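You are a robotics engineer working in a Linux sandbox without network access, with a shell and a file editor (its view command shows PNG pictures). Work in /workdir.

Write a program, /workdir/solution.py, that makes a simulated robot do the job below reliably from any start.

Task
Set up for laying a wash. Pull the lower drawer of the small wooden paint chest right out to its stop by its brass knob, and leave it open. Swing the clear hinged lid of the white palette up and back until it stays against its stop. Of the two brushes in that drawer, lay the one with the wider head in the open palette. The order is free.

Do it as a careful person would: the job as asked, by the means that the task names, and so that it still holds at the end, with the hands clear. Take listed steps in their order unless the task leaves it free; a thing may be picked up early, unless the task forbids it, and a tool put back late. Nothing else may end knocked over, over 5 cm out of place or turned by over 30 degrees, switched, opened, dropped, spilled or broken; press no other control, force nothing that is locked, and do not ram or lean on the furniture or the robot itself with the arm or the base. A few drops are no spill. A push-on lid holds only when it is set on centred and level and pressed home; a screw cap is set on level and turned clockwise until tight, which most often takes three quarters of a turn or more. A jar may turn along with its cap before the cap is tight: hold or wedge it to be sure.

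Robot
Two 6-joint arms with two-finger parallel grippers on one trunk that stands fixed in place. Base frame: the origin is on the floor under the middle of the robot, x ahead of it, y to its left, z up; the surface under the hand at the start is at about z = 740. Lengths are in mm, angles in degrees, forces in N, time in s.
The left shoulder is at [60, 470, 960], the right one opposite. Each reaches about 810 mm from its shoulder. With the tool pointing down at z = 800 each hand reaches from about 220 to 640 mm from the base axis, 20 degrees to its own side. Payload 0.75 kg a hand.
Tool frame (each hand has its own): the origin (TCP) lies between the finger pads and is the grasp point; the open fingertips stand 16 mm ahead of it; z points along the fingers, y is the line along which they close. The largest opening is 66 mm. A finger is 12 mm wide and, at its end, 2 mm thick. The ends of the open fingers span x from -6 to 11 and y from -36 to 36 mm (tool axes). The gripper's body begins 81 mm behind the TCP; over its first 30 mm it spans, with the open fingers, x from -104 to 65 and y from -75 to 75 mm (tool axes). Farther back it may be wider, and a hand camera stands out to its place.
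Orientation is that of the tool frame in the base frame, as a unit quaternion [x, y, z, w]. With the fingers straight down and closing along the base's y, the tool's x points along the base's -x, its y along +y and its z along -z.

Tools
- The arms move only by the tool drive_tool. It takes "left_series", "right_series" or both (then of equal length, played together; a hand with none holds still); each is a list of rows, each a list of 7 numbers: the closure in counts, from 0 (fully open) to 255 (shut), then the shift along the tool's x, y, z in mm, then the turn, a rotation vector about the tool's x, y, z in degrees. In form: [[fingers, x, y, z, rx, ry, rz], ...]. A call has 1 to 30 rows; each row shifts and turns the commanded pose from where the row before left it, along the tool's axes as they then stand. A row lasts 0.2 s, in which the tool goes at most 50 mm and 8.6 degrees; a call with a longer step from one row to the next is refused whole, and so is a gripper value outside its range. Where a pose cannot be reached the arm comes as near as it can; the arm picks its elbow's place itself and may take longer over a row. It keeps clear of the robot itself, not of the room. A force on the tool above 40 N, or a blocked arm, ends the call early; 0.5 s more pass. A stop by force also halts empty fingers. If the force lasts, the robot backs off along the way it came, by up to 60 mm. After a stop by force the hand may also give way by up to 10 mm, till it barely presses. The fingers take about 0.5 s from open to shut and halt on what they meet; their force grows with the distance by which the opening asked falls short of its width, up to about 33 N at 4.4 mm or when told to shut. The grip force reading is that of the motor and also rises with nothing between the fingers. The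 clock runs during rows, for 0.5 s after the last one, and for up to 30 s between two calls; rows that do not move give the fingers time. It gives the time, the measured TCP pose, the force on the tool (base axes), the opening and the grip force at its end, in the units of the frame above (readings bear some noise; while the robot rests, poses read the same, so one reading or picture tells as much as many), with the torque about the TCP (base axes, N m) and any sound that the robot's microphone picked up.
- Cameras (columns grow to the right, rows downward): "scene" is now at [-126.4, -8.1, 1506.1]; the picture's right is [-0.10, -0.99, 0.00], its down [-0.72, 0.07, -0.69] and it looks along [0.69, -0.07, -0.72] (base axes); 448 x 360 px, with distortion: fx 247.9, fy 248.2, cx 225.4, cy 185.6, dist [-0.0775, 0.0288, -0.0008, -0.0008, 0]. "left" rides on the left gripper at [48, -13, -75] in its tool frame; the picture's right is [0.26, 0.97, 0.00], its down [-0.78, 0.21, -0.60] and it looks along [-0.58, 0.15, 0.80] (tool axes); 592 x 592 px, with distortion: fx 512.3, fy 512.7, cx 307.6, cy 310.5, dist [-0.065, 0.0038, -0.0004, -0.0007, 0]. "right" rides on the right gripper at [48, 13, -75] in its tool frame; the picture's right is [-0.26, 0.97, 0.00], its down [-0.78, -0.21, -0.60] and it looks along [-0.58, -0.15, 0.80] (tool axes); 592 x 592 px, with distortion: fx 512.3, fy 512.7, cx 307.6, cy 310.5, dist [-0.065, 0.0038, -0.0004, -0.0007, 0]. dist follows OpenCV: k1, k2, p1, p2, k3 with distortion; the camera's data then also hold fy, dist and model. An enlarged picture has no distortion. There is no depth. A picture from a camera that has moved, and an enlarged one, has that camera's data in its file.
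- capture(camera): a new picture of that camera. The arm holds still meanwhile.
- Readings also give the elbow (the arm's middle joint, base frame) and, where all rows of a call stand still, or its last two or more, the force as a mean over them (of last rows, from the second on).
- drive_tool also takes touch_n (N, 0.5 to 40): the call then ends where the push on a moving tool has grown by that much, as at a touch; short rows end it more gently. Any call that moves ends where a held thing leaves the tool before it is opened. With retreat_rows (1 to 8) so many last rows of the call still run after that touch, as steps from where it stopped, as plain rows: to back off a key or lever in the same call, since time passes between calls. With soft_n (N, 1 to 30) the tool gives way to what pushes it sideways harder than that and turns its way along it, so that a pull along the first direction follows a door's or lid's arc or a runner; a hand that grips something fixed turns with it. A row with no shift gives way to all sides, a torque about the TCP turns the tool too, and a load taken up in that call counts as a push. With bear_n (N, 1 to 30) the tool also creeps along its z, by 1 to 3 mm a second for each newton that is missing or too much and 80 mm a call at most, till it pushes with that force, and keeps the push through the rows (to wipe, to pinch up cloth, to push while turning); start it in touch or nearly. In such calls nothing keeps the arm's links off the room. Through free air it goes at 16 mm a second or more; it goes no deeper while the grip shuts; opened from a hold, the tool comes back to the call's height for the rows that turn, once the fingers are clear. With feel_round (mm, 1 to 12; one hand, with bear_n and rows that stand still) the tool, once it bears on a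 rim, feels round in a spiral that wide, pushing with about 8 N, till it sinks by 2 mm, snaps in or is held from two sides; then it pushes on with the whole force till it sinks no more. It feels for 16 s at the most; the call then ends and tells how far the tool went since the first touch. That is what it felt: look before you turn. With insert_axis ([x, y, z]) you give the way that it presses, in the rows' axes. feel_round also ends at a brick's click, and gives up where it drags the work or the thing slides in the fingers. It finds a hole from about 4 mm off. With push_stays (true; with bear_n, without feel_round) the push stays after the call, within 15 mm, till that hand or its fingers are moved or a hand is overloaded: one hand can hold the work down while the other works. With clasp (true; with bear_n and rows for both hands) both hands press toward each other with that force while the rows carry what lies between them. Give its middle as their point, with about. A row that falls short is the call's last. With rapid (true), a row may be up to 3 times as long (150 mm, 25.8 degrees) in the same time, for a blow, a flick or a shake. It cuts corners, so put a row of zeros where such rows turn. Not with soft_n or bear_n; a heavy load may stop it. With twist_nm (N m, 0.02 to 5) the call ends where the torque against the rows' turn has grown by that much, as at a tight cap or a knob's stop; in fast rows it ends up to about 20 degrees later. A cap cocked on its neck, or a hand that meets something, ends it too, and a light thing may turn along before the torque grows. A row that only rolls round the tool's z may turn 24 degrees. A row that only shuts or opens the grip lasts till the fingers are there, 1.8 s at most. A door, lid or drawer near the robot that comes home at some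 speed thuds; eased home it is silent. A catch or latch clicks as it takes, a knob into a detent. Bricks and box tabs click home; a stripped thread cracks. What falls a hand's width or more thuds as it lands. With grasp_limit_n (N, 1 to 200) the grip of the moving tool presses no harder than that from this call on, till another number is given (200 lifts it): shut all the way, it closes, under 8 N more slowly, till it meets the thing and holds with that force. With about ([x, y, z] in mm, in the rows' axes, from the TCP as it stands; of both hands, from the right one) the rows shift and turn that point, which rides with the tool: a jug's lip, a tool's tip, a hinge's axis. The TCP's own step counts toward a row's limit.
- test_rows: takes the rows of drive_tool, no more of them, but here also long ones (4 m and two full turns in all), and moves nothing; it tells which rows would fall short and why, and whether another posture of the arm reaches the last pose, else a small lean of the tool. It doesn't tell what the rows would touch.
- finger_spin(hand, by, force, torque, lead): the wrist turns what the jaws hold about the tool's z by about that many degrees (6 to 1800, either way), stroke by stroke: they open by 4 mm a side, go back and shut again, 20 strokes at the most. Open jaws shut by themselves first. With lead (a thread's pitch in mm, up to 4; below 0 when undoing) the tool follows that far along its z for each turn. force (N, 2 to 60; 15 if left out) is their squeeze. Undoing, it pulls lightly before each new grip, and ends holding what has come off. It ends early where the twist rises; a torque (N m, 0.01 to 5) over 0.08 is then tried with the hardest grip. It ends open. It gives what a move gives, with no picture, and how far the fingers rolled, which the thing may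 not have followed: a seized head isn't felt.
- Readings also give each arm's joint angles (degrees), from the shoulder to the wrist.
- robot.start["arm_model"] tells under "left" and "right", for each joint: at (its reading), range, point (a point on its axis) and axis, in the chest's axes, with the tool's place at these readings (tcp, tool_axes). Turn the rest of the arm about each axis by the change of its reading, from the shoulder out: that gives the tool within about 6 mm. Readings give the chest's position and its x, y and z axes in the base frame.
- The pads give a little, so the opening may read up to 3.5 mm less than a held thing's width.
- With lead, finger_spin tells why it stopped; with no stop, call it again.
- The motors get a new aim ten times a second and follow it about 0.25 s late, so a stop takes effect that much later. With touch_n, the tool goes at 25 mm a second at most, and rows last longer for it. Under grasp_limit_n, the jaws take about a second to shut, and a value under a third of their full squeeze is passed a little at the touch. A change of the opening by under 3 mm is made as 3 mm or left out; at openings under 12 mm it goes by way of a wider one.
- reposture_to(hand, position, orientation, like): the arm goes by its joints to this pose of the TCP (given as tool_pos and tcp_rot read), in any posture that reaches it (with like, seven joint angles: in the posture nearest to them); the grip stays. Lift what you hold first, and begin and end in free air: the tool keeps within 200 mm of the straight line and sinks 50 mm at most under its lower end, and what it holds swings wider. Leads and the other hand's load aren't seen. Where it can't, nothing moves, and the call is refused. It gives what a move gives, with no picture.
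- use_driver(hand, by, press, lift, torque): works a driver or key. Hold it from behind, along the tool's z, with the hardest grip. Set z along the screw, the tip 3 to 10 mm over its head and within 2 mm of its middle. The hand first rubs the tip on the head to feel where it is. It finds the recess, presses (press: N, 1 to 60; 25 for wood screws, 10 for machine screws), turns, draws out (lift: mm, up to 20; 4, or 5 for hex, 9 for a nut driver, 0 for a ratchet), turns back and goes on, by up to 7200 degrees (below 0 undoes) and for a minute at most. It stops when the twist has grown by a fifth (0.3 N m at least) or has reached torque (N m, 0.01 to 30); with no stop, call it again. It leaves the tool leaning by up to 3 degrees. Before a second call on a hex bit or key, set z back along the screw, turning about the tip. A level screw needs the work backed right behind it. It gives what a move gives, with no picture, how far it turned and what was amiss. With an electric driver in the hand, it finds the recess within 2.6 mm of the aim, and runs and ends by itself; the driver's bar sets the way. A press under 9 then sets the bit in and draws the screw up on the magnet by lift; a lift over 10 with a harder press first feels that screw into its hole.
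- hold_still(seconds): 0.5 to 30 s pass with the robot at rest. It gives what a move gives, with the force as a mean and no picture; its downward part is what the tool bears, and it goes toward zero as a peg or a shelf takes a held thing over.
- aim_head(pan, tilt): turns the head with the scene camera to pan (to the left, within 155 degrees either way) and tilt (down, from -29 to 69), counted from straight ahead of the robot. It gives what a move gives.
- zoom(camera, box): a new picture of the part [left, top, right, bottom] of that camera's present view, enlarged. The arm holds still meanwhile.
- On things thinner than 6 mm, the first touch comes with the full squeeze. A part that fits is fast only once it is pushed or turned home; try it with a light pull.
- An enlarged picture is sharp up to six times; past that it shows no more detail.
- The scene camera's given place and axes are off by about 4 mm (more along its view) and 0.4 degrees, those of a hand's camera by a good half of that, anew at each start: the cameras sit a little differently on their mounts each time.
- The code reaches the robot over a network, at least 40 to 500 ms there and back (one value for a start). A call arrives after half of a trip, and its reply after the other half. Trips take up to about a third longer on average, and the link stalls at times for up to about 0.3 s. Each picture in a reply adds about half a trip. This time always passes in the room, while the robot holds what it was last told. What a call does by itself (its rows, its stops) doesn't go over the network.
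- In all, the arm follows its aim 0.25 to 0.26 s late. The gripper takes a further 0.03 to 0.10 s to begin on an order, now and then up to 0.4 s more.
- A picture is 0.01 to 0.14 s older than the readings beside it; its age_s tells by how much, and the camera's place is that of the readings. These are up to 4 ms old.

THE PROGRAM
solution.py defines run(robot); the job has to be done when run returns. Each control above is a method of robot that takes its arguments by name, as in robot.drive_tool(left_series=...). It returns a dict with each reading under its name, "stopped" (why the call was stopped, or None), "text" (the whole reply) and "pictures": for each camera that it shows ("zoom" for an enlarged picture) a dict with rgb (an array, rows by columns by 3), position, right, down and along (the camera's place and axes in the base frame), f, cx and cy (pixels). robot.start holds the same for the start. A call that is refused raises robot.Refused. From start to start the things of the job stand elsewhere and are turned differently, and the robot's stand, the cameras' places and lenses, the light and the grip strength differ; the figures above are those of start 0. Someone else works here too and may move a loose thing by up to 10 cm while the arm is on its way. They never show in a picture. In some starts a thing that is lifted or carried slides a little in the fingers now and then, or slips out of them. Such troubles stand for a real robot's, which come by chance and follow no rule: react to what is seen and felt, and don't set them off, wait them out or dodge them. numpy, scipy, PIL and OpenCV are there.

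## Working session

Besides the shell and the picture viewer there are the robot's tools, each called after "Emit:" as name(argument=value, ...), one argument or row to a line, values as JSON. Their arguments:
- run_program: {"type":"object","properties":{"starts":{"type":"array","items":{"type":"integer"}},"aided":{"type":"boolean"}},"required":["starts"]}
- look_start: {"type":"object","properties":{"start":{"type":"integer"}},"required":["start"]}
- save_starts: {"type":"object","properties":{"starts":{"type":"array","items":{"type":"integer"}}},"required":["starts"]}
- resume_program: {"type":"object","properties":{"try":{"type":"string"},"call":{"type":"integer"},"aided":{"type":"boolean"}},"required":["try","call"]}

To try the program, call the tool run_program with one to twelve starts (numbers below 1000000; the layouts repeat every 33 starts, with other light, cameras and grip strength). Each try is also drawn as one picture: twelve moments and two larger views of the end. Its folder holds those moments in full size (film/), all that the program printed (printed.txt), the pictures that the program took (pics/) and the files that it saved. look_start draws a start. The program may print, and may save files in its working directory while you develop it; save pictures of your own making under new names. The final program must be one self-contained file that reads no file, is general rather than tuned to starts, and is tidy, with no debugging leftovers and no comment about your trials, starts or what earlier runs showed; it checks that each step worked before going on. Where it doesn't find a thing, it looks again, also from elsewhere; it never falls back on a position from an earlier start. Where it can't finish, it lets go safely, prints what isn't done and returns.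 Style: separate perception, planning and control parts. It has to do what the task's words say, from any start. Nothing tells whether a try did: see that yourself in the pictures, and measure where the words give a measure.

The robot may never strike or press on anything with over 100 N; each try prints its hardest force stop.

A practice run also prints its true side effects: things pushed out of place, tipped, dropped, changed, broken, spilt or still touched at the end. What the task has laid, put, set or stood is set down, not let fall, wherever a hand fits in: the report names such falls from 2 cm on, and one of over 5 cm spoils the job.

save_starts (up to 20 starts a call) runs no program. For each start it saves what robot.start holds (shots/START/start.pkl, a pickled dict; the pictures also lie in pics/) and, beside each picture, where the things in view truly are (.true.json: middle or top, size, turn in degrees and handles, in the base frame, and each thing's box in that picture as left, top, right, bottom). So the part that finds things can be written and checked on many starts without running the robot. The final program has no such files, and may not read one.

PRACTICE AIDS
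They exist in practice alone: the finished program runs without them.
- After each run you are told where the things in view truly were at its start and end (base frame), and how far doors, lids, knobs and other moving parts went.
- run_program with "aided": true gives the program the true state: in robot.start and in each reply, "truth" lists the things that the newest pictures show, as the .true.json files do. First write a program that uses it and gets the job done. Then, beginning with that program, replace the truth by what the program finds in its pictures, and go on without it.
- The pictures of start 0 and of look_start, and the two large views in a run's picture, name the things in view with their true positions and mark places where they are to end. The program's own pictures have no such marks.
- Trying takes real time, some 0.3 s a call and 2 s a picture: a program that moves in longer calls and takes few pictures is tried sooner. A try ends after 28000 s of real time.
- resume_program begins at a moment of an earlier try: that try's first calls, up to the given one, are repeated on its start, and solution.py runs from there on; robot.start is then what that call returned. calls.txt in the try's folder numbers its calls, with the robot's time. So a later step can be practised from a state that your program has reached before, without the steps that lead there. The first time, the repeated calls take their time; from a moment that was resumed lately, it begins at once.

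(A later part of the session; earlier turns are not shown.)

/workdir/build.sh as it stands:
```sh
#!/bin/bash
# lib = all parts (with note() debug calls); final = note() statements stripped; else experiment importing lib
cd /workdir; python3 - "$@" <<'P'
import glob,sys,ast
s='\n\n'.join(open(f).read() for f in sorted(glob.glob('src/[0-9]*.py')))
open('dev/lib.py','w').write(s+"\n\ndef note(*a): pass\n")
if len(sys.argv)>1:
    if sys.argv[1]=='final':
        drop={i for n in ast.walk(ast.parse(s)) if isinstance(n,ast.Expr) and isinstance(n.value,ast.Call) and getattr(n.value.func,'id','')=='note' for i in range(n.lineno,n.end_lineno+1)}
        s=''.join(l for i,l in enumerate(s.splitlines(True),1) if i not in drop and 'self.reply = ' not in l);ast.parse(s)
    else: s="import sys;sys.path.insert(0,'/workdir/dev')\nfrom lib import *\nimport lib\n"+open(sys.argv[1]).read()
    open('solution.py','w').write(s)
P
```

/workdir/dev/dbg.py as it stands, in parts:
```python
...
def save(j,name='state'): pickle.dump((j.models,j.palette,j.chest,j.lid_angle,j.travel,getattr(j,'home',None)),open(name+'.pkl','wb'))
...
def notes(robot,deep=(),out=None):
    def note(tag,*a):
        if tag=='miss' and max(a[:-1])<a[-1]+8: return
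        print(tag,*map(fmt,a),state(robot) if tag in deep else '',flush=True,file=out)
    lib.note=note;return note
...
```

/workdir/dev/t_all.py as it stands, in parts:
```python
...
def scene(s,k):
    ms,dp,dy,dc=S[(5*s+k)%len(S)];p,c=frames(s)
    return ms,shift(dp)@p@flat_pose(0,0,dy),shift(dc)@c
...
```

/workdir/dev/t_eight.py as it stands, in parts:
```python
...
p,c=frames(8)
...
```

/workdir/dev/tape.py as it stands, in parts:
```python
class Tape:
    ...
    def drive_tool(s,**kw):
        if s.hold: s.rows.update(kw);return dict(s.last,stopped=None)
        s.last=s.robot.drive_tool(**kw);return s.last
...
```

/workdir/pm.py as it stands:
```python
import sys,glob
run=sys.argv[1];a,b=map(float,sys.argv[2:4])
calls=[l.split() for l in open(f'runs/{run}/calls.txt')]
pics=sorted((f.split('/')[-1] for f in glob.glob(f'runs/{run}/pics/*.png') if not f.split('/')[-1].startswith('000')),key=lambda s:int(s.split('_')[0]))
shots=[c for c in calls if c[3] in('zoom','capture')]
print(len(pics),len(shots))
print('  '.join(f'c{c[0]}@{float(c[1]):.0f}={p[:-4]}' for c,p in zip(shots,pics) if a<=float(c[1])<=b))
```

View /tmp/m.png

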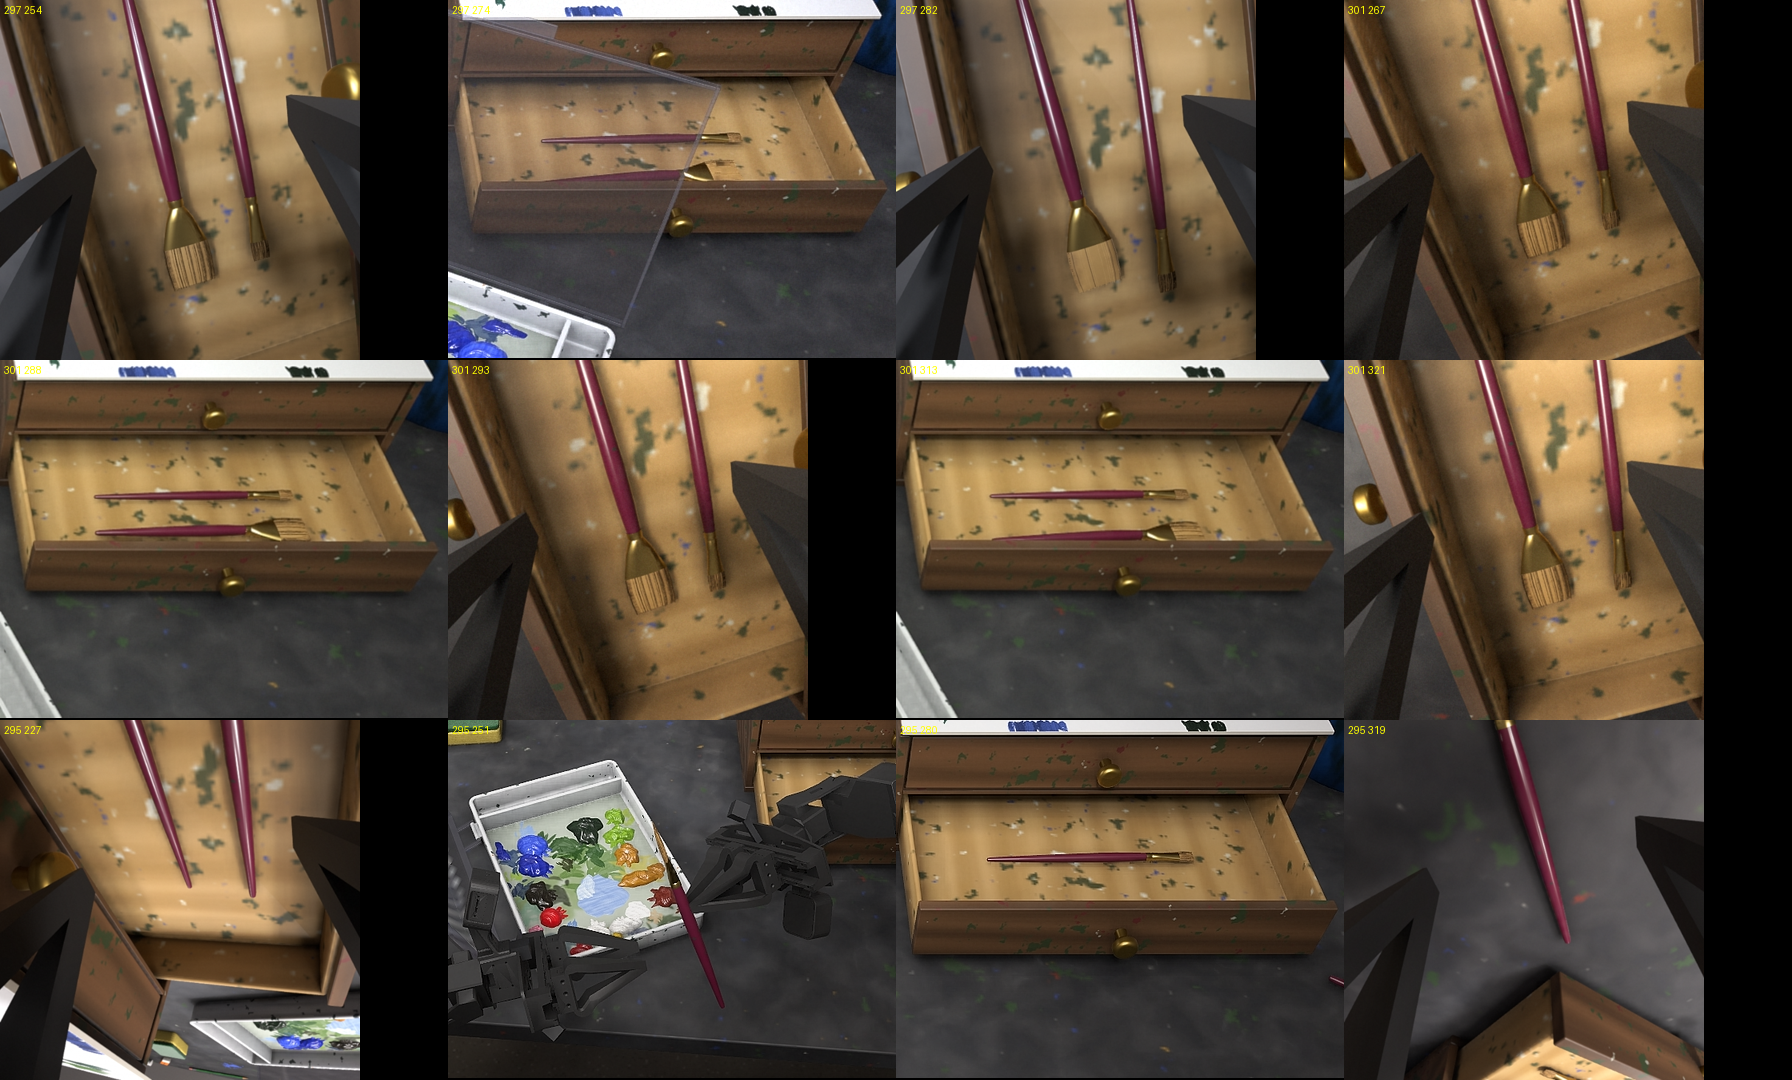

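```bash
cd /workdir; cat > slips.py <<'E'
import glob,sys,os,collections
tot=collections.defaultdict(lambda:[0,0,0,[]])
for d in sorted(glob.glob('runs/*_start*')):
    n=int(d[5:8])
    if n not in(79,80,82,85,86,87,89,90,95,96,97,109) and n<111: continue
    if not os.path.exists(d+'/printed.txt') or os.path.exists(d+'/notes.txt'): continue
    txt=open(d+'/printed.txt').read();k=txt.count('left the tool')
    calls=[l.split() for l in open(d+'/calls.txt')];shots=[c for c in calls if c[3] in('zoom','capture')]
    pics=sorted((os.path.basename(f) for f in glob.glob(d+'/pics/*.png') if not os.path.basename(f).startswith('000')),key=lambda s:int(s.split('_')[0]))
    if len(pics)!=len(shots): continue
    hand=[int(c[0]) for c,p in zip(shots,pics) if 'left' in p or 'right' in p][12:]
    kind={int(c[0]):c[3] for c in calls}
    pulls=sum(kind.get(h+1)=='zoom' for h in hand);picks=len(hand)-pulls
    t=tot[n];t[0]+=1
    if k or picks>1 or 'slid' in txt: t[3].append('%s:slips%d,pulls%d,picks%d,slid%d'%(d.split('start')[1],k,pulls,picks,txt.count('slid')))
for n,t in tot.items(): print(n,t[0],*t[3])
E
python3 slips.py
```

```text
86 12 200:slips1,pulls2,picks1,slid0 201:slips1,pulls2,picks1,slid0 202:slips1,pulls2,picks2,slid0 208:slips1,pulls2,picks1,slid0
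87 12 210:slips1,pulls2,picks1,slid0 215:slips2,pulls2,picks2,slid0 218:slips1,pulls1,picks2,slid0
89 12 224:slips1,pulls2,picks1,slid0 228:slips1,pulls2,picks1,slid0 229:slips1,pulls3,picks3,slid1 230:slips1,pulls1,picks2,slid0 233:slips1,pulls2,picks1,slid0
90 12 234:slips1,pulls2,picks1,slid0 238:slips0,pulls1,picks1,slid2 244:slips0,pulls2,picks7,slid0
95 12 244:slips1,pulls2,picks1,slid0 251:slips0,pulls1,picks1,slid1
96 12
97 12 269:slips2,pulls3,picks1,slid0 271:slips1,pulls2,picks1,slid0 275:slips0,pulls19,picks55,slid0 277:slips1,pulls2,picks1,slid0 278:slips1,pulls1,picks2,slid0
109 12 281:slips1,pulls2,picks1,slid0 284:slips4,pulls5,picks1,slid0 286:slips1,pulls2,picks1,slid0
111 12 295:slips1,pulls2,picks5,slid1 296:slips0,pulls1,picks1,slid2 297:slips1,pulls1,picks2,slid0 301:slips2,pulls1,picks3,slid0
```

```bash
cd /workdir; cat > dev/e_lift.py <<'E'
from dbg import *
def run(robot):
    r=robot.hold_still(seconds=.5)
    def show(r):
        c=robot.capture(camera='right');t={x['name']:x for x in c.get('truth',[])}.get('wide wash brush',{})
        print(r['right_tool_pos'],r['right_gripper_width'],r['right_grasp_force'],r['right_contact_force'],str(r['stopped'])[:50],t.get('centre'),t.get('yaw'),t.get('tilt'))
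    R=Rotation.from_quat(r['right_tcp_rot']).as_matrix();print(R);show(r)
    robot.zoom(camera='right',box=[200,150,500,450])
    for k in range(8):
        r=robot.drive_tool(right_series=[[255,*(R.T@[0,0,4.0]).tolist(),0,0,0]]*3);show(r)
E
./build.sh dev/e_lift.py
```

```text
(no output)
```

Emit:
resume_program(
  try="111_start301",
  call=231,
  aided=true,
)

```text
start 301: the program ran to its end; ended at 712 s after 19 calls; force stops 0; side effects: none; picture: runs/112_start301/film.png
truly, at the start (base frame, mm): lower paint drawer middle [784.0, -291.0, 769.0], slid to 0.0 (shut 0.0, open 155.0); palette lid middle [336.0, 19.0, 784.0], turned to -0.0 degrees (shut 0.0, open 109.0); palette middle [339.0, 19.0, 756.0], turned -178.0 degrees
truly, at the end (base frame, mm): lower paint drawer middle [627.0, -304.0, 769.0], slid to 155.0 (shut 0.0, open 155.0); palette lid middle [534.0, 93.0, 853.0], turned to 109.0 degrees (shut 0.0, open 109.0); wide wash brush middle [602.0, -304.0, 762.0], turned -84.0 degrees; palette middle [368.0, 20.0, 756.0], turned -156.0 degrees; foliage brush middle [659.0, -301.0, 761.0], turned -85.0 degrees; upper paint drawer middle [781.0, -291.0, 835.0], slid to 0.0 (shut 0.0, open 155.0); test board middle [802.0, -288.0, 890.0], turned -175.0 degrees; paint chest middle [814.0, -289.0, 814.0], turned -175.0 degrees; water bucket middle [881.0, -616.0, 833.0], turned -175.0 degrees
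truly, parts that move: lower paint drawer slides from 0 (shut) to 155 (open) mm: 0 at the start, 0 to 155 on the way, 155 at the end; palette lid turns from 0 (shut) to 109 (open) degrees: -0 at the start, -0 to 109 on the way, 109 at the end; upper paint drawer slides from 0 (shut) to 155 (open) mm: 0 at the start, 0 to 0 on the way, 0 at the end; bucket handle turns from -36 (shut) to 100 (open) degrees: -36 at the start, -36 to -36 on the way, -36 at the end
[[-0.2  1.   0.2]
 [ 1.   0.1  0.2]
 [ 0.2  0.2 -1. ]]
[607.0, -311.0, 776.6] 10.3 33.4 [-7.1, -2.1, 5.8] None [610.0, -305.0, 762.0] -85.0 1
[605.7, -311.3, 776.5] 10.3 33.7 [-3.0, -0.2, -1.6] None [608.0, -306.0, 762.0] -85.0 1
[600.9, -312.2, 776.9] 10.3 33.0 [8.3, 0.9, -8.8] None [602.0, -307.0, 762.0] -85.0 3
[598.3, -312.3, 783.8] 10.3 33.1 [1.6, 0.3, -9.6] None [600.0, -307.0, 769.0] -85.0 3
[597.9, -311.8, 796.2] 0.0 25.3 [4.9, 2.0, -0.3] stopped in row 3 (right hand): the held thing left [602.0, -304.0, 762.0] -84.0 0
[593.9, -313.4, 795.7] 0.0 25.3 [-2.0, 0.4, -6.8] None [602.0, -304.0, 762.0] -84.0 0
[592.3, -313.9, 800.3] 0.0 25.4 [0.1, -0.7, -9.8] None [602.0, -304.0, 762.0] -84.0 0
[593.6, -313.5, 812.1] 0.0 24.8 [-0.5, 0.0, -9.5] None [602.0, -304.0, 762.0] -84.0 0
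[594.8, -313.2, 823.8] 0.0 25.5 [-1.2, -0.1, -9.4] None [602.0, -304.0, 762.0] -84.0 0
```

```bash
cd /workdir; ls runs/112_start301/pics | grep png | tail -12; python3 - <<'E'
import glob
from PIL import Image,ImageDraw
fs=sorted(glob.glob('runs/112_start301/pics/*.png'))[-10:][:6]
W=Image.new('RGB',(3*592,2*592))
for i,f in enumerate(fs):
    im=Image.open(f).convert('RGB');im.thumbnail((592,592));ImageDraw.Draw(im).text((4,4),f[-14:],fill='yellow');W.paste(im,((i%3)*592,(i//3)*592))
W.save('/tmp/m.png')
E
```

```text
281_right.png
282_zoom.png
284_right.png
286_right.png
288_right.png
290_right.png
292_right.png
294_right.png
296_right.png
298_right.png
```

View /tmp/m.png

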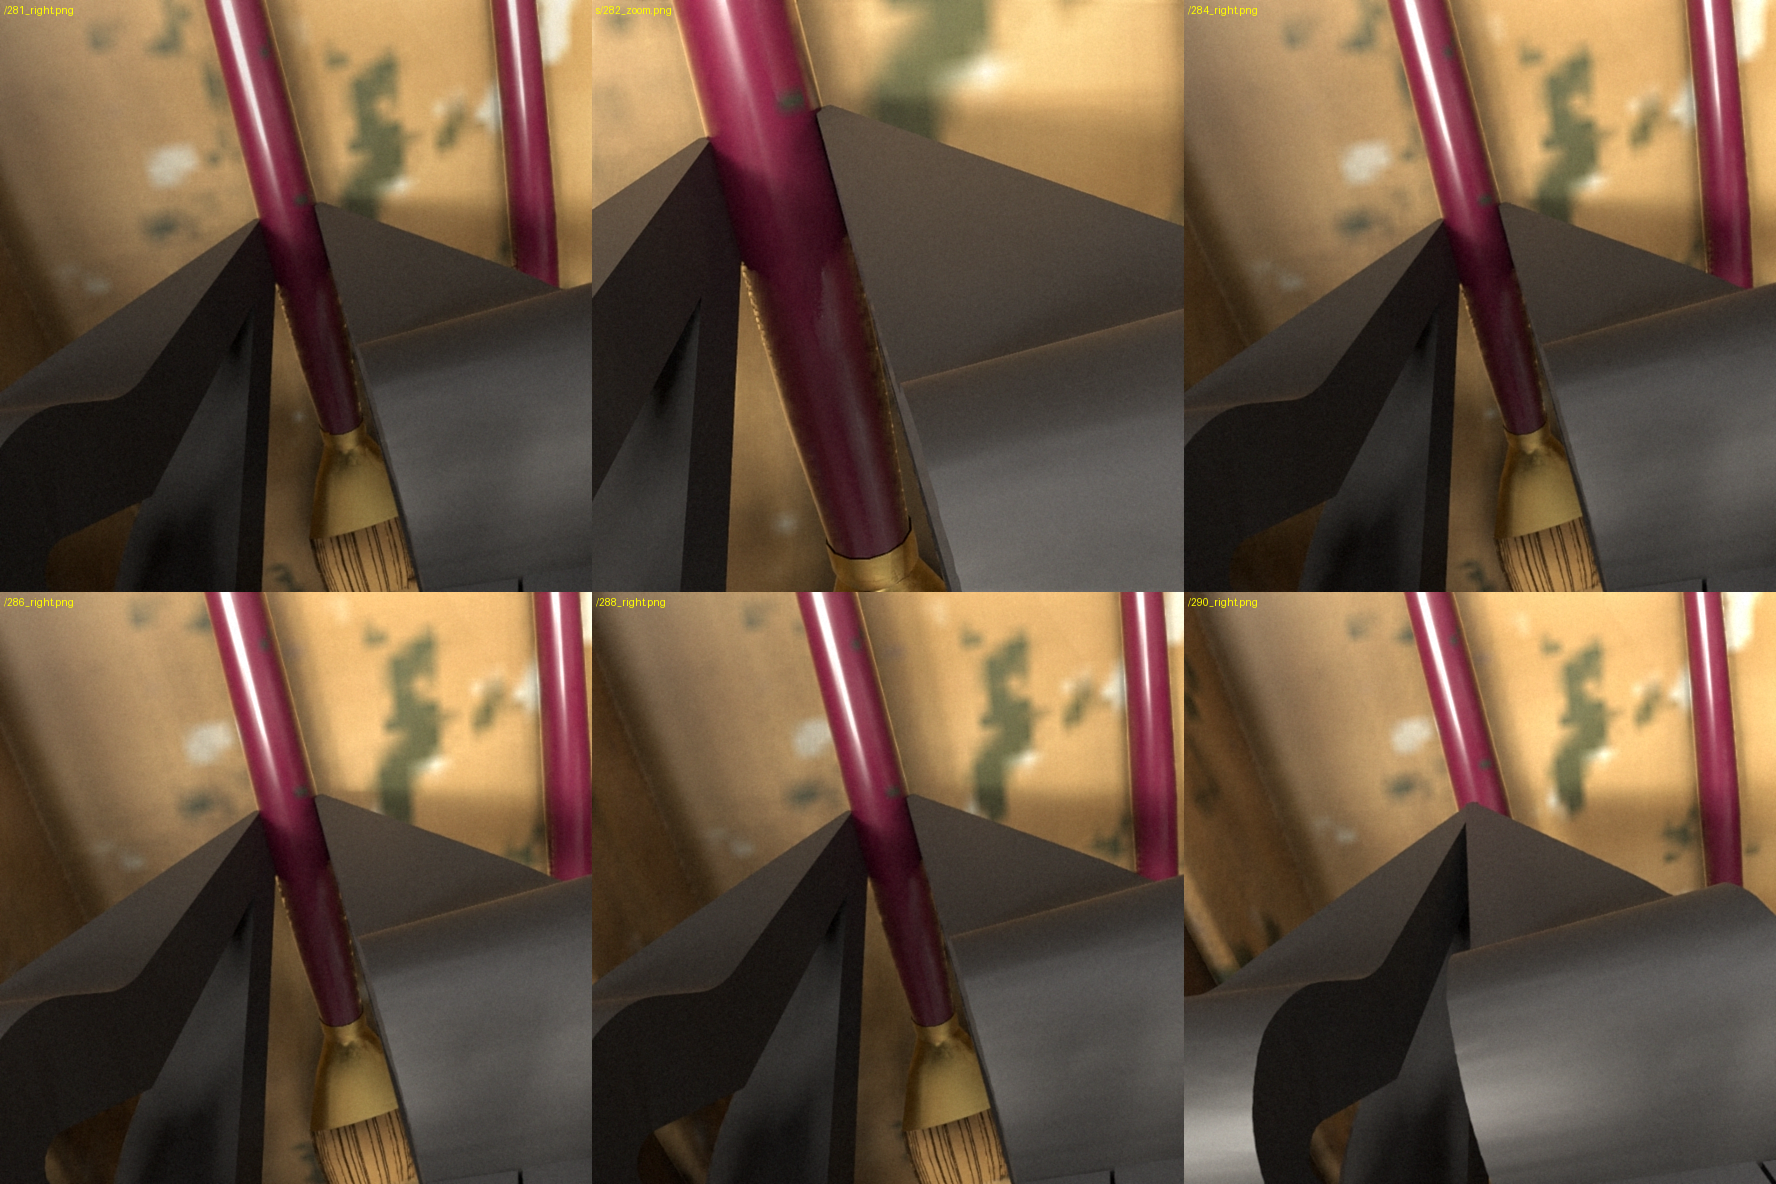

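```bash
cd /workdir; ./build.sh final; cmp solution.py bak/solution_ctx13b.py && echo same
```

```text
same
```

Emit:
run_program(
  starts=[305,306,307,308,309,310,311,312,313,314,315,316],
)

```text
start 305: the program ran to its end; ended at 268 s after 89 calls; force stops 0; side effects: lower drawer was not taken as far as it goes; picture: runs/113_start305/film.png
truly, at the start (base frame, mm): lower paint drawer middle [734.0, -191.0, 769.0], slid to 0.0 (shut 0.0, open 155.0); palette lid middle [462.0, -12.0, 784.0], turned to -0.0 degrees (shut 0.0, open 109.0); palette middle [465.0, -11.0, 756.0], turned -174.0 degrees
truly, at the end (base frame, mm): lower paint drawer middle [734.0, -191.0, 769.0], slid to 0.0 (shut 0.0, open 155.0); palette lid middle [462.0, -12.0, 784.0], turned to -0.0 degrees (shut 0.0, open 109.0); palette middle [465.0, -11.0, 756.0], turned -174.0 degrees
truly, parts that move: lower paint drawer slides from 0 (shut) to 155 (open) mm: 0 at the start, 0 to 0 on the way, 0 at the end; palette lid turns from 0 (shut) to 109 (open) degrees: -0 at the start, -0 to -0 on the way, -0 at the end; upper paint drawer slides from 0 (shut) to 155 (open) mm: 0 at the start, 0 to 0 on the way, 0 at the end
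Trouble: the palette has no room to stand open beside the open drawer within 5 cm of its place
Not done: the lid is not open; the drawer is not at its stop; the wide brush is not in the palette

start 306: the program ran to its end; ended at 827 s after 308 calls; force stops 0; side effects: none; picture: runs/113_start306/film.png
truly, at the start (base frame, mm): lower paint drawer middle [735.0, -240.0, 769.0], slid to 0.0 (shut 0.0, open 155.0); palette lid middle [404.0, 32.0, 784.0], turned to -0.0 degrees (shut 0.0, open 109.0); palette middle [405.0, 29.0, 756.0], turned 107.0 degrees
truly, at the end (base frame, mm): lower paint drawer middle [576.0, -255.0, 769.0], slid to 155.0 (shut 0.0, open 155.0); palette lid middle [474.0, -87.0, 853.0], turned to 109.0 degrees (shut 0.0, open 109.0); wide wash brush middle [396.0, 80.0, 751.0], turned -119.0 degrees; palette middle [380.0, 67.0, 756.0], turned 121.0 degrees
truly, parts that move: lower paint drawer slides from 0 (shut) to 155 (open) mm: 0 at the start, 0 to 155 on the way, 155 at the end; palette lid turns from 0 (shut) to 109 (open) degrees: -0 at the start, -0 to 109 on the way, 109 at the end; upper paint drawer slides from 0 (shut) to 155 (open) mm: 0 at the start, 0 to 0 on the way, 0 at the end
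Done.

start 307: the program ran to its end; ended at 666 s after 246 calls; force stops 0; side effects: none; picture: runs/113_start307/film.png
truly, at the start (base frame, mm): lower paint drawer middle [834.0, -241.0, 769.0], slid to 0.0 (shut 0.0, open 155.0); palette lid middle [451.0, -10.0, 784.0], turned to -0.0 degrees (shut 0.0, open 109.0); palette middle [450.0, -7.0, 756.0], turned -70.0 degrees
truly, at the end (base frame, mm): lower paint drawer middle [677.0, -255.0, 769.0], slid to 155.0 (shut 0.0, open 155.0); palette lid middle [383.0, 176.0, 853.0], turned to 109.0 degrees (shut 0.0, open 109.0); wide wash brush middle [427.0, 3.0, 752.0], turned -130.0 degrees; palette middle [444.0, 7.0, 756.0], turned -70.0 degrees
truly, parts that move: lower paint drawer slides from 0 (shut) to 155 (open) mm: 0 at the start, 0 to 155 on the way, 155 at the end; palette lid turns from 0 (shut) to 109 (open) degrees: -0 at the start, -0 to 109 on the way, 109 at the end; upper paint drawer slides from 0 (shut) to 155 (open) mm: 0 at the start, 0 to 0 on the way, 0 at the end
Done.

start 308: the program ran to its end; ended at 1080 s after 337 calls; force stops 1, the hardest at 40 N; side effects: none; picture: runs/113_start308/film.png
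truly, at the start (base frame, mm): lower paint drawer middle [834.0, -241.0, 769.0], slid to 0.0 (shut 0.0, open 155.0); palette lid middle [508.0, 198.0, 784.0], turned to -0.0 degrees (shut 0.0, open 109.0); palette middle [508.0, 201.0, 756.0], turned -87.0 degrees
truly, at the end (base frame, mm): lower paint drawer middle [675.0, -256.0, 769.0], slid to 154.9 (shut 0.0, open 155.0); palette lid middle [475.0, 384.0, 853.0], turned to 109.0 degrees (shut 0.0, open 109.0); wide wash brush middle [489.0, 207.0, 751.0], turned 162.0 degrees; palette middle [511.0, 207.0, 756.0], turned -79.0 degrees
truly, parts that move: lower paint drawer slides from 0 (shut) to 155 (open) mm: 0 at the start, 0 to 155 on the way, 154.9 at the end; palette lid turns from 0 (shut) to 109 (open) degrees: -0 at the start, -0 to 109 on the way, 109 at the end; upper paint drawer slides from 0 (shut) to 155 (open) mm: 0 at the start, 0 to 0 on the way, 0 at the end
Trouble: stopped in row 10 (left hand): the force on the tool passed its limit at 40 N (the readings are from after the stop); the commanded pose is now the measured one
Done.

start 309: the program ran to its end; ended at 1346 s after 511 calls; force stops 0; side effects: wash brush on the floor; wash brush was dropped, not set down; picture: runs/113_start309/film.png
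truly, at the start (base frame, mm): lower paint drawer middle [735.0, -290.0, 769.0], slid to 0.0 (shut 0.0, open 155.0); palette lid middle [394.0, 142.0, 784.0], turned to -0.0 degrees (shut 0.0, open 109.0); palette middle [397.0, 143.0, 756.0], turned -161.0 degrees
truly, at the end (base frame, mm): lower paint drawer middle [578.0, -304.0, 769.0], slid to 154.1 (shut 0.0, open 155.0); palette lid middle [568.0, 203.0, 853.0], turned to 109.0 degrees (shut 0.0, open 109.0); palette middle [399.0, 140.0, 756.0], turned -160.0 degrees
truly, parts that move: lower paint drawer slides from 0 (shut) to 155 (open) mm: 0 at the start, 0 to 155 on the way, 154.1 at the end; palette lid turns from 0 (shut) to 109 (open) degrees: -0 at the start, -0 to 109 on the way, 109 at the end; upper paint drawer slides from 0 (shut) to 155 (open) mm: 0 at the start, 0 to 0 on the way, 0 at the end; easel frame turns from 0 (shut) to 7 (open) degrees: 0 at the start, 0 to 0 on the way, 0 at the end
Trouble: the brush has slid in the fingers
Trouble: stopped in row 12 (right hand): the held thing left the tool; the commanded pose is now the measured one
Trouble: the wide brush is not to be seen
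Trouble: the wide brush is not to be seen
Trouble: the wide brush is not to be seen
Trouble: the wide brush is not to be seen
Trouble: the wide brush is not to be seen
Trouble: the wide brush is not to be seen
Trouble: the wide brush is not to be seen
Not done: the wide brush is not in the palette

start 310: the program ran to its end; ended at 716 s after 257 calls; force stops 0; side effects: none; picture: runs/113_start310/film.png
truly, at the start (base frame, mm): lower paint drawer middle [734.0, -191.0, 769.0], slid to 0.0 (shut 0.0, open 155.0); palette lid middle [390.0, 104.0, 784.0], turned to -0.0 degrees (shut 0.0, open 109.0); palette middle [387.0, 103.0, 756.0], turned 32.0 degrees
truly, at the end (base frame, mm): lower paint drawer middle [578.0, -205.0, 769.0], slid to 153.0 (shut 0.0, open 155.0); palette lid middle [221.0, 106.0, 853.0], turned to 109.0 degrees (shut 0.0, open 109.0); wide wash brush middle [374.0, 121.0, 750.0], turned -94.0 degrees; palette middle [398.0, 137.0, 756.0], turned 10.0 degrees
truly, parts that move: lower paint drawer slides from 0 (shut) to 155 (open) mm: 0 at the start, 0 to 155 on the way, 153 at the end; palette lid turns from 0 (shut) to 109 (open) degrees: -0 at the start, -0 to 109 on the way, 109 at the end; upper paint drawer slides from 0 (shut) to 155 (open) mm: 0 at the start, 0 to 0 on the way, 0 at the end; dryer switch slides from 0 (shut) to 12 (open) mm: 0 at the start, 0 to 0 on the way, 0 at the end
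Done.

start 311: the program ran to its end; ended at 946 s after 307 calls; force stops 0; side effects: none; picture: runs/113_start311/film.png
truly, at the start (base frame, mm): lower paint drawer middle [734.0, -291.0, 769.0], slid to 0.0 (shut 0.0, open 155.0); palette lid middle [417.0, 100.0, 784.0], turned to -0.0 degrees (shut 0.0, open 109.0); palette middle [414.0, 99.0, 756.0], turned 28.0 degrees
truly, at the end (base frame, mm): lower paint drawer middle [575.0, -305.0, 769.0], slid to 155.0 (shut 0.0, open 155.0); palette lid middle [266.0, 7.0, 853.0], turned to 109.0 degrees (shut 0.0, open 109.0); wide wash brush middle [432.0, 74.0, 751.0], turned -46.0 degrees; palette middle [426.0, 91.0, 756.0], turned 27.0 degrees
truly, parts that move: lower paint drawer slides from 0 (shut) to 155 (open) mm: 0 at the start, 0 to 155 on the way, 155 at the end; palette lid turns from 0 (shut) to 109 (open) degrees: -0 at the start, -0 to 109 on the way, 109 at the end; upper paint drawer slides from 0 (shut) to 155 (open) mm: 0 at the start, 0 to 0 on the way, 0 at the end
Done.

start 312: the program ran to its end; ended at 746 s after 247 calls; force stops 0; side effects: none; picture: runs/113_start312/film.png
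truly, at the start (base frame, mm): lower paint drawer middle [784.0, -191.0, 769.0], slid to 0.0 (shut 0.0, open 155.0); palette lid middle [414.0, 217.0, 784.0], turned to -0.0 degrees (shut 0.0, open 109.0); palette middle [416.0, 220.0, 756.0], turned -128.0 degrees
truly, at the end (base frame, mm): lower paint drawer middle [628.0, -206.0, 769.0], slid to 154.3 (shut 0.0, open 155.0); palette lid middle [524.0, 365.0, 853.0], turned to 109.0 degrees (shut 0.0, open 109.0); wide wash brush middle [410.0, 230.0, 750.0], turned 144.0 degrees; palette middle [417.0, 220.0, 756.0], turned -127.0 degrees
truly, parts that move: lower paint drawer slides from 0 (shut) to 155 (open) mm: 0 at the start, 0 to 155 on the way, 154.3 at the end; palette lid turns from 0 (shut) to 109 (open) degrees: -0 at the start, -0 to 109 on the way, 109 at the end; upper paint drawer slides from 0 (shut) to 155 (open) mm: 0 at the start, 0 to 0 on the way, 0 at the end
Done.

start 313: the program ran to its end; ended at 757 s after 263 calls; force stops 0; side effects: none; picture: runs/113_start313/film.png
truly, at the start (base frame, mm): lower paint drawer middle [784.0, -241.0, 769.0], slid to 0.0 (shut 0.0, open 155.0); palette lid middle [403.0, 29.0, 784.0], turned to -0.0 degrees (shut 0.0, open 109.0); palette middle [404.0, 32.0, 756.0], turned -110.0 degrees
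truly, at the end (base frame, mm): lower paint drawer middle [627.0, -256.0, 769.0], slid to 154.3 (shut 0.0, open 155.0); palette lid middle [481.0, 204.0, 853.0], turned to 109.0 degrees (shut 0.0, open 109.0); wide wash brush middle [374.0, 57.0, 750.0], turned -61.0 degrees; palette middle [391.0, 48.0, 756.0], turned -120.0 degrees
truly, parts that move: lower paint drawer slides from 0 (shut) to 155 (open) mm: 0 at the start, 0 to 155 on the way, 154.3 at the end; palette lid turns from 0 (shut) to 109 (open) degrees: -0 at the start, -0 to 109 on the way, 109 at the end; upper paint drawer slides from 0 (shut) to 155 (open) mm: 0 at the start, 0 to 0 on the way, 0 at the end
Done.

start 314: the program ran to its end; ended at 935 s after 317 calls; force stops 0; side effects: none; picture: runs/113_start314/film.png
truly, at the start (base frame, mm): lower paint drawer middle [784.0, -341.0, 769.0], slid to 0.0 (shut 0.0, open 155.0); palette lid middle [380.0, 41.0, 784.0], turned to -0.0 degrees (shut 0.0, open 109.0); palette middle [380.0, 44.0, 756.0], turned -93.0 degrees
truly, at the end (base frame, mm): lower paint drawer middle [627.0, -355.0, 769.0], slid to 154.5 (shut 0.0, open 155.0); palette lid middle [451.0, 172.0, 853.0], turned to 109.0 degrees (shut 0.0, open 109.0); wide wash brush middle [363.0, 13.0, 750.0], turned -50.0 degrees; palette middle [389.0, 3.0, 756.0], turned -110.0 degrees
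truly, parts that move: lower paint drawer slides from 0 (shut) to 155 (open) mm: 0 at the start, 0 to 155 on the way, 154.5 at the end; palette lid turns from 0 (shut) to 109 (open) degrees: -0 at the start, -0 to 109 on the way, 109 at the end; upper paint drawer slides from 0 (shut) to 155 (open) mm: 0 at the start, 0 to 0 on the way, 0 at the end
Done.

start 315: the program ran to its end; ended at 1018 s after 376 calls; force stops 0; side effects: none; picture: runs/113_start315/film.png
truly, at the start (base frame, mm): lower paint drawer middle [734.0, -291.0, 769.0], slid to 0.0 (shut 0.0, open 155.0); palette lid middle [468.0, 75.0, 784.0], turned to -0.0 degrees (shut 0.0, open 109.0); palette middle [471.0, 76.0, 756.0], turned -173.0 degrees
truly, at the end (base frame, mm): lower paint drawer middle [574.0, -305.0, 769.0], slid to 155.0 (shut 0.0, open 155.0); palette lid middle [627.0, 114.0, 853.0], turned to 109.0 degrees (shut 0.0, open 109.0); wide wash brush middle [444.0, 107.0, 751.0], turned -53.0 degrees; palette middle [448.0, 91.0, 756.0], turned -173.0 degrees
truly, parts that move: lower paint drawer slides from 0 (shut) to 155 (open) mm: 0 at the start, 0 to 155 on the way, 155 at the end; palette lid turns from 0 (shut) to 109 (open) degrees: -0 at the start, -0 to 109 on the way, 109 at the end; upper paint drawer slides from 0 (shut) to 155 (open) mm: 0 at the start, 0 to 0 on the way, 0 at the end
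Trouble: the palette does not lie as it did
Trouble: stopped in row 20 (right hand): the held thing left the tool; the commanded pose is now the measured one
Trouble: the brush has slid in the fingers
Done.

start 316: the program ran to its end; ended at 661 s after 254 calls; force stops 0; side effects: none; picture: runs/113_start316/film.png
truly, at the start (base frame, mm): lower paint drawer middle [785.0, -290.0, 769.0], slid to 0.0 (shut 0.0, open 155.0); palette lid middle [461.0, 19.0, 784.0], turned to -0.0 degrees (shut 0.0, open 109.0); palette middle [458.0, 18.0, 756.0], turned 28.0 degrees
truly, at the end (base frame, mm): lower paint drawer middle [629.0, -304.0, 769.0], slid to 152.7 (shut 0.0, open 155.0); palette lid middle [289.0, -62.0, 853.0], turned to 109.0 degrees (shut 0.0, open 109.0); wide wash brush middle [433.0, 2.0, 750.0], turned -62.0 degrees; palette middle [447.0, 25.0, 756.0], turned 29.0 degrees
truly, parts that move: lower paint drawer slides from 0 (shut) to 155 (open) mm: 0 at the start, 0 to 155 on the way, 152.7 at the end; palette lid turns from 0 (shut) to 109 (open) degrees: -0 at the start, -0 to 109 on the way, 109 at the end; upper paint drawer slides from 0 (shut) to 155 (open) mm: 0 at the start, 0 to 0 on the way, 0 at the end; easel frame turns from 0 (shut) to 7 (open) degrees: 0 at the start, 0 to 0 on the way, 0 at the end
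Done.
```

```bash
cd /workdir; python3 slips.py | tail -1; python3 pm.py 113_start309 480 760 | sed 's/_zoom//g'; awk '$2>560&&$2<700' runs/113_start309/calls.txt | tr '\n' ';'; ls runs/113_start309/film
```

```text
113 12 309:slips1,pulls8,picks22,slid1 315:slips1,pulls2,picks2,slid1
226 226
c178@481=215  c179@482=216  c180@482=217  c181@482=218  c182@482=219  c183@483=220  c191@503=228_right  c215@595=255  c227@630=268  c228@631=269  c229@631=270  c230@631=271  c231@632=272  c237@661=279  c238@662=280  c239@662=281  c240@662=282  c241@662=283  c242@662=284  c243@663=285  c247@673=289_right  c251@690=294_right  c255@700=298_left  c259@717=302_left  c260@718=303  c261@718=304  c262@719=305  c263@720=306  c264@720=307  c265@721=308  c266@722=309  c267@722=310  c268@723=311  c269@723=312
204 561.7 s drive_tool;205 565.9 s drive_tool;206 568.4 s drive_tool;207 570.6 s drive_tool;208 572.9 s drive_tool;209 574.3 s drive_tool;210 577.4 s drive_tool;211 581.6 s drive_tool;212 585.9 s drive_tool;213 590.9 s drive_tool;214 594.6 s drive_tool;215 594.7 s zoom;216 597.3 s drive_tool;217 599.5 s drive_tool;218 603.0 s drive_tool;219 607.2 s drive_tool;220 609.5 s drive_tool;221 610.5 s drive_tool;222 614.2 s drive_tool;223 618.6 s drive_tool;224 622.3 s drive_tool;225 626.0 s drive_tool;226 630.4 s drive_tool;227 630.5 s zoom;228 630.9 s zoom;229 631.1 s zoom;230 631.3 s zoom;231 631.5 s zoom;232 650.9 s drive_tool;233 653.1 s drive_tool;234 654.5 s drive_tool;235 656.8 s drive_tool;236 661.2 s drive_tool;237 661.4 s zoom;238 661.7 s zoom;239 661.9 s zoom;240 662.1 s zoom;241 662.3 s zoom;242 662.5 s zoom;243 663.1 s zoom;244 665.7 s drive_tool;245 668.7 s drive_tool;246 672.6 s drive_tool;247 672.7 s capture;248 678.5 s drive_tool;249 683.9 s drive_tool;250 689.6 s drive_tool;251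 689.7 s capture;252 691.8 s drive_tool;253 695.6 s drive_tool;00_0s.png
01_35s.png
02_79s.png
03_140s.png
04_213s.png
05_322s.png
06_430s.png
07_651s.png
08_768s.png
09_952s.png
10_1118s.png
11_1346s.png
```

View /workdir/runs/113_start309/film.png

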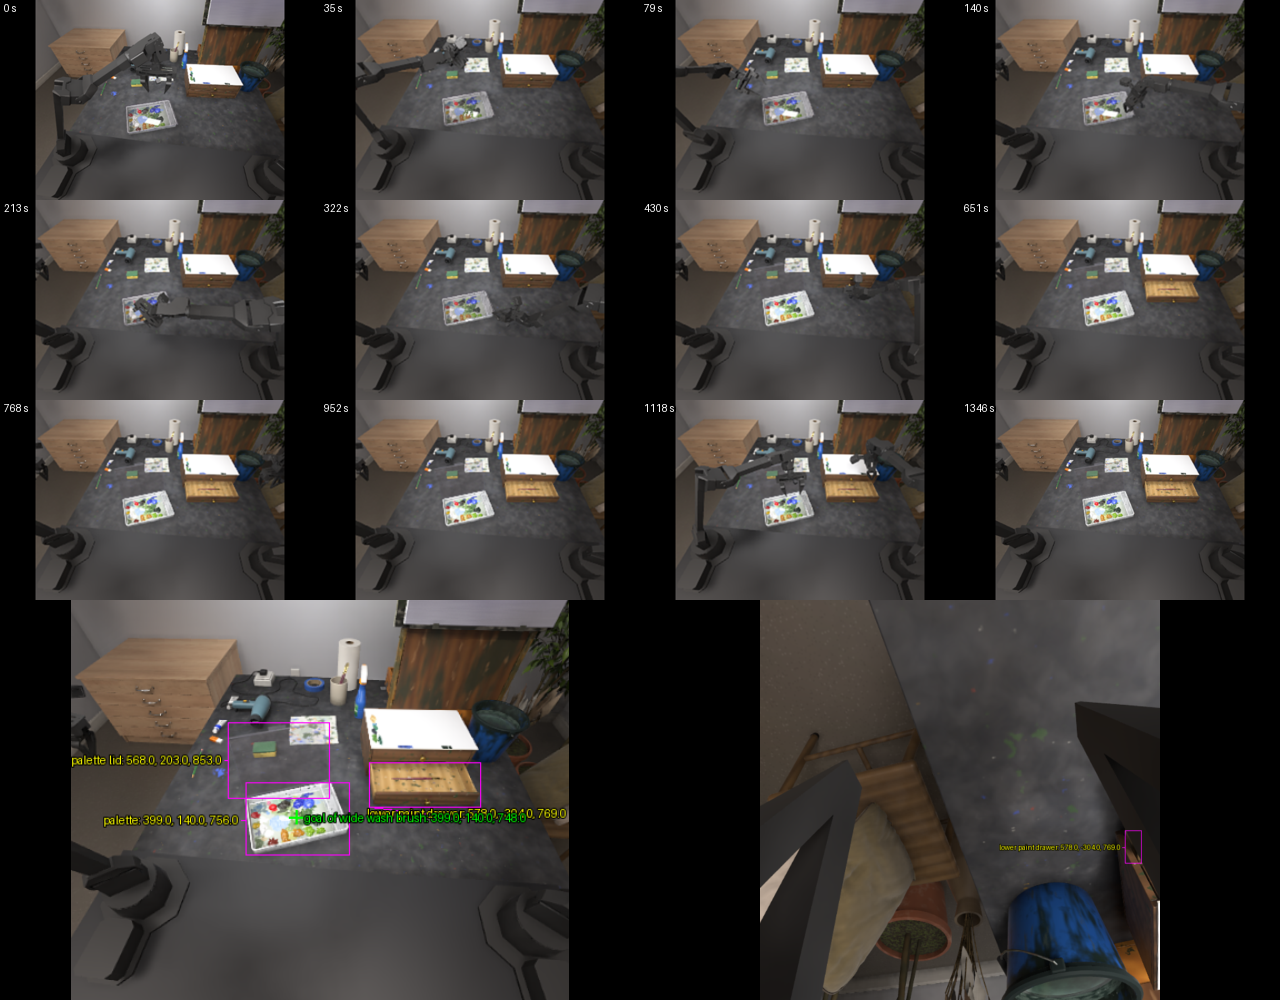

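```bash
cd /workdir; cat dev/t_job.py; ls runs/109_start284/pics/*scene.png | head -3; python3 - <<'E'
from PIL import Image
import glob
f=sorted(glob.glob('runs/109_start284/pics/*scene.png'))[2];print(f)
Image.open(f).resize((1344,1080),Image.BICUBIC).save('/tmp/m.png')
E
```

```text
# offline run of the whole Job with ideal motion and perception: finds planning failures
from lib import *
import lib,sys,os,time,traceback,pickle
from t_all import scene,rel
START={'left':np.array([0.1,-3.8,89,-0.1,95.5,0.2]),'right':np.array([28.2,0.5,83,0,97.1,28.1])}
class FArm:
    def __init__(s,n):
        s.name=n;s.nominal=s.model=ArmModel(n);s.joints=START[n];s.width=s.opening=66.
    tool=property(lambda s:s.model.tool(s.joints))
class FMotion:
    def __init__(s,robot): s.arms={n:FArm(n) for n in SIDES}
    def follow(s,paths,*a,**k):
        for n,p in paths.items(): s.arms[n].joints=np.atleast_2d(p)[-1]+W.rng.normal(size=6)*.1
    arrive=travel=follow
    def rest(s,n): pass
    def miss(s,n,g): return np.zeros(3)
    def jaws(s,n,o):
        a=s.arms[n];a.opening=o;f=sys._getframe(1).f_code.co_name
        a.width=min(o,66) if o else {'drag':TAB_WIDTH,'take_knob':KNOB_SIZE,'put_back':TRAY_WALL}.get(f,9.)
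        return a.width
class FEyes:
    def __init__(s,r): s.wide=s;s.position=np.array([-131.,7,1499])
    def __getattr__(s,k): return lambda *a,**k:None
class W: pass
lib.Motion,lib.Eyes=FMotion,FEyes
lib.is_tipped=lambda *a:W.job.used<W.need
lib.find_knob=lambda v,e:e+W.rng.normal(size=3)*2
lib.sight_handle=lambda *a:W.rng.normal()*2
lib.sight_grip=lambda *a:None
lib.measure_travel=lambda *a:W.job.travel
lib.is_unveiled=lambda *a:W.job.lid_angle==LID_STOP
lib.fit_arm=lambda n,*a:(W.ms[n],1)
lib.paint_features=lib.vividness=lambda *a:1
jit=lambda p,d,y:shift([*W.rng.normal(size=2)*d,0])@p@flat_pose(0,0,W.rng.normal()*y)
J0=Job
class J(J0):
    def __init__(s,r): J0.__init__(s,r);W.job=s
    def find_palette(s): return W.p
    def find_chest(s): return W.c
    def follow_chest(s):
        if s.travel>150 and sys._getframe(1).f_code.co_name=='draw_to_stop': W.c=W.c@shift(-2*X)
        s.chest=W.c
    def confirm_palette(s,w=5): return np.zeros(3) if w<30 else W.rng.normal(size=3)*[4,4,0]
    def find_brush(s): return W.b if W.b is not None else W.c@W.b0
    def shove(s,g): W.log.append('shove'+(rel(g,s.home).replace(' ','_') if os.environ.get('V') else ''));J0.shove(s,g);W.p=jit(g,2,.6)
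    def pry(s):
        W.log.append('pry');s.used=s.pry_force;J0.pry(s);W.p=jit(W.p,4,1.5)
    def swing(s): W.log.append('swing');J0.swing(s);W.p=jit(W.p,2,1)
    def pull(s): W.log.append('pull');J0.pull(s)
    def put_back(s):
        W.log.append('tow');pt=lib.plan_tow;G=[]
        lib.plan_tow=lambda m,a,g,b:(G.append(g),pt(m,a,g,b))[1]
        try: J0.put_back(s)
        finally: lib.plan_tow=pt
        n=jit(G[0],2,.6)
        if W.b is not None: W.b=n@np.linalg.inv(W.p)@W.b
        W.p=n
    def nudge(s,m):
        W.log.append('nudge');J0.nudge(s,m);t=s.models[m.name].tool(m.joints[[2,-3]]);W.p=jit(shift((t[1]-t[0])[:3,3])@W.p,3,2)
    def hand_over(s): W.log.append('over');J0.hand_over(s)
    def set_down(s,m): W.b=s.holder.model.tool(m.joints[3])@np.linalg.inv(s.grip);J0.set_down(s,m)
lib.Job=J;lib.TROUBLES_IN_A_ROW=2
def note(t,*a):
    if t=='TROUBLE':
        W.log.append('TROUBLE[%s <%s>]'%(a[0],' '.join(f.name for f in traceback.extract_tb(a[0].__traceback__)[2:] if 'lib' in f.filename)))
lib.note=note;lib.print=lambda *a:W.log.append(a[0]) if a[0]!='Trouble:' else 0
pt=lib.plan_transit
def pt2(*a):
    t=time.time()
    try:
        r=pt(*a)
        if len(r)>1 and os.environ.get('DUMP'): pickle.dump(a,open('/tmp/tr/%d_%d_%d.pkl'%(*W.key,time.time()*1000),'wb'))
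        return r
    except Trouble: pickle.dump(a,open('/tmp/transit_%d_%d.pkl'%W.key,'wb'));raise
    finally: W.slow=max(W.slow,time.time()-t)
lib.plan_transit=pt2
class Rob: Refused=KeyError
def one(a):
    W.key=a;W.rng=r=np.random.default_rng(a[0]*100+a[1]);W.ms,W.p,W.c=scene(*a);home=W.p;W.log=[];W.b=None;W.slow=0
    W.need=r.choice([20,20,20,28,36])
    W.b0=pose(spin(Z,r.choice([90,-90])+r.uniform(-5,5)),[r.uniform(-82,-45),r.uniform(-45,45),DRAWER_FLOOR+HANDLE_RADIUS])
    if not os.environ.get('WIDE'): W.b0=pose(spin(Z,-90+r.uniform(-5,5)),[r.uniform(-70,-50),r.choice([29,r.uniform(-30,95)]),DRAWER_FLOOR+HANDLE_RADIUS])
    W.log.append('b%.0f,%.0f,%.0f'%(*W.b0[:2,3],yaw_of(W.b0)))
    t=time.time();lib.run(Rob)
    return '%2d/%d %s %s %.0fs transit%.1f'%(*a,rel(W.p,home),' '.join(W.log),time.time()-t,W.slow)+(' DISPLACED' if apart(W.p,home)[0]>50 or apart(W.p,home)[1]>30 else '')
if __name__=='__main__':
    from multiprocessing import Pool
    K=int(os.environ.get("K",2));K0=int(os.environ.get("K0",0))
    for r in Pool(2).imap(one,[(s,k) for s in [int(a) for a in sys.argv[1:]] or [i for i in range(33) if i not in(6,8)] for k in range(K0,K0+K)]): print(r,flush=True)
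runs/109_start284/pics/000_scene.png
runs/109_start284/pics/006_scene.png
runs/109_start284/pics/008_scene.png
runs/109_start284/pics/008_scene.png
```

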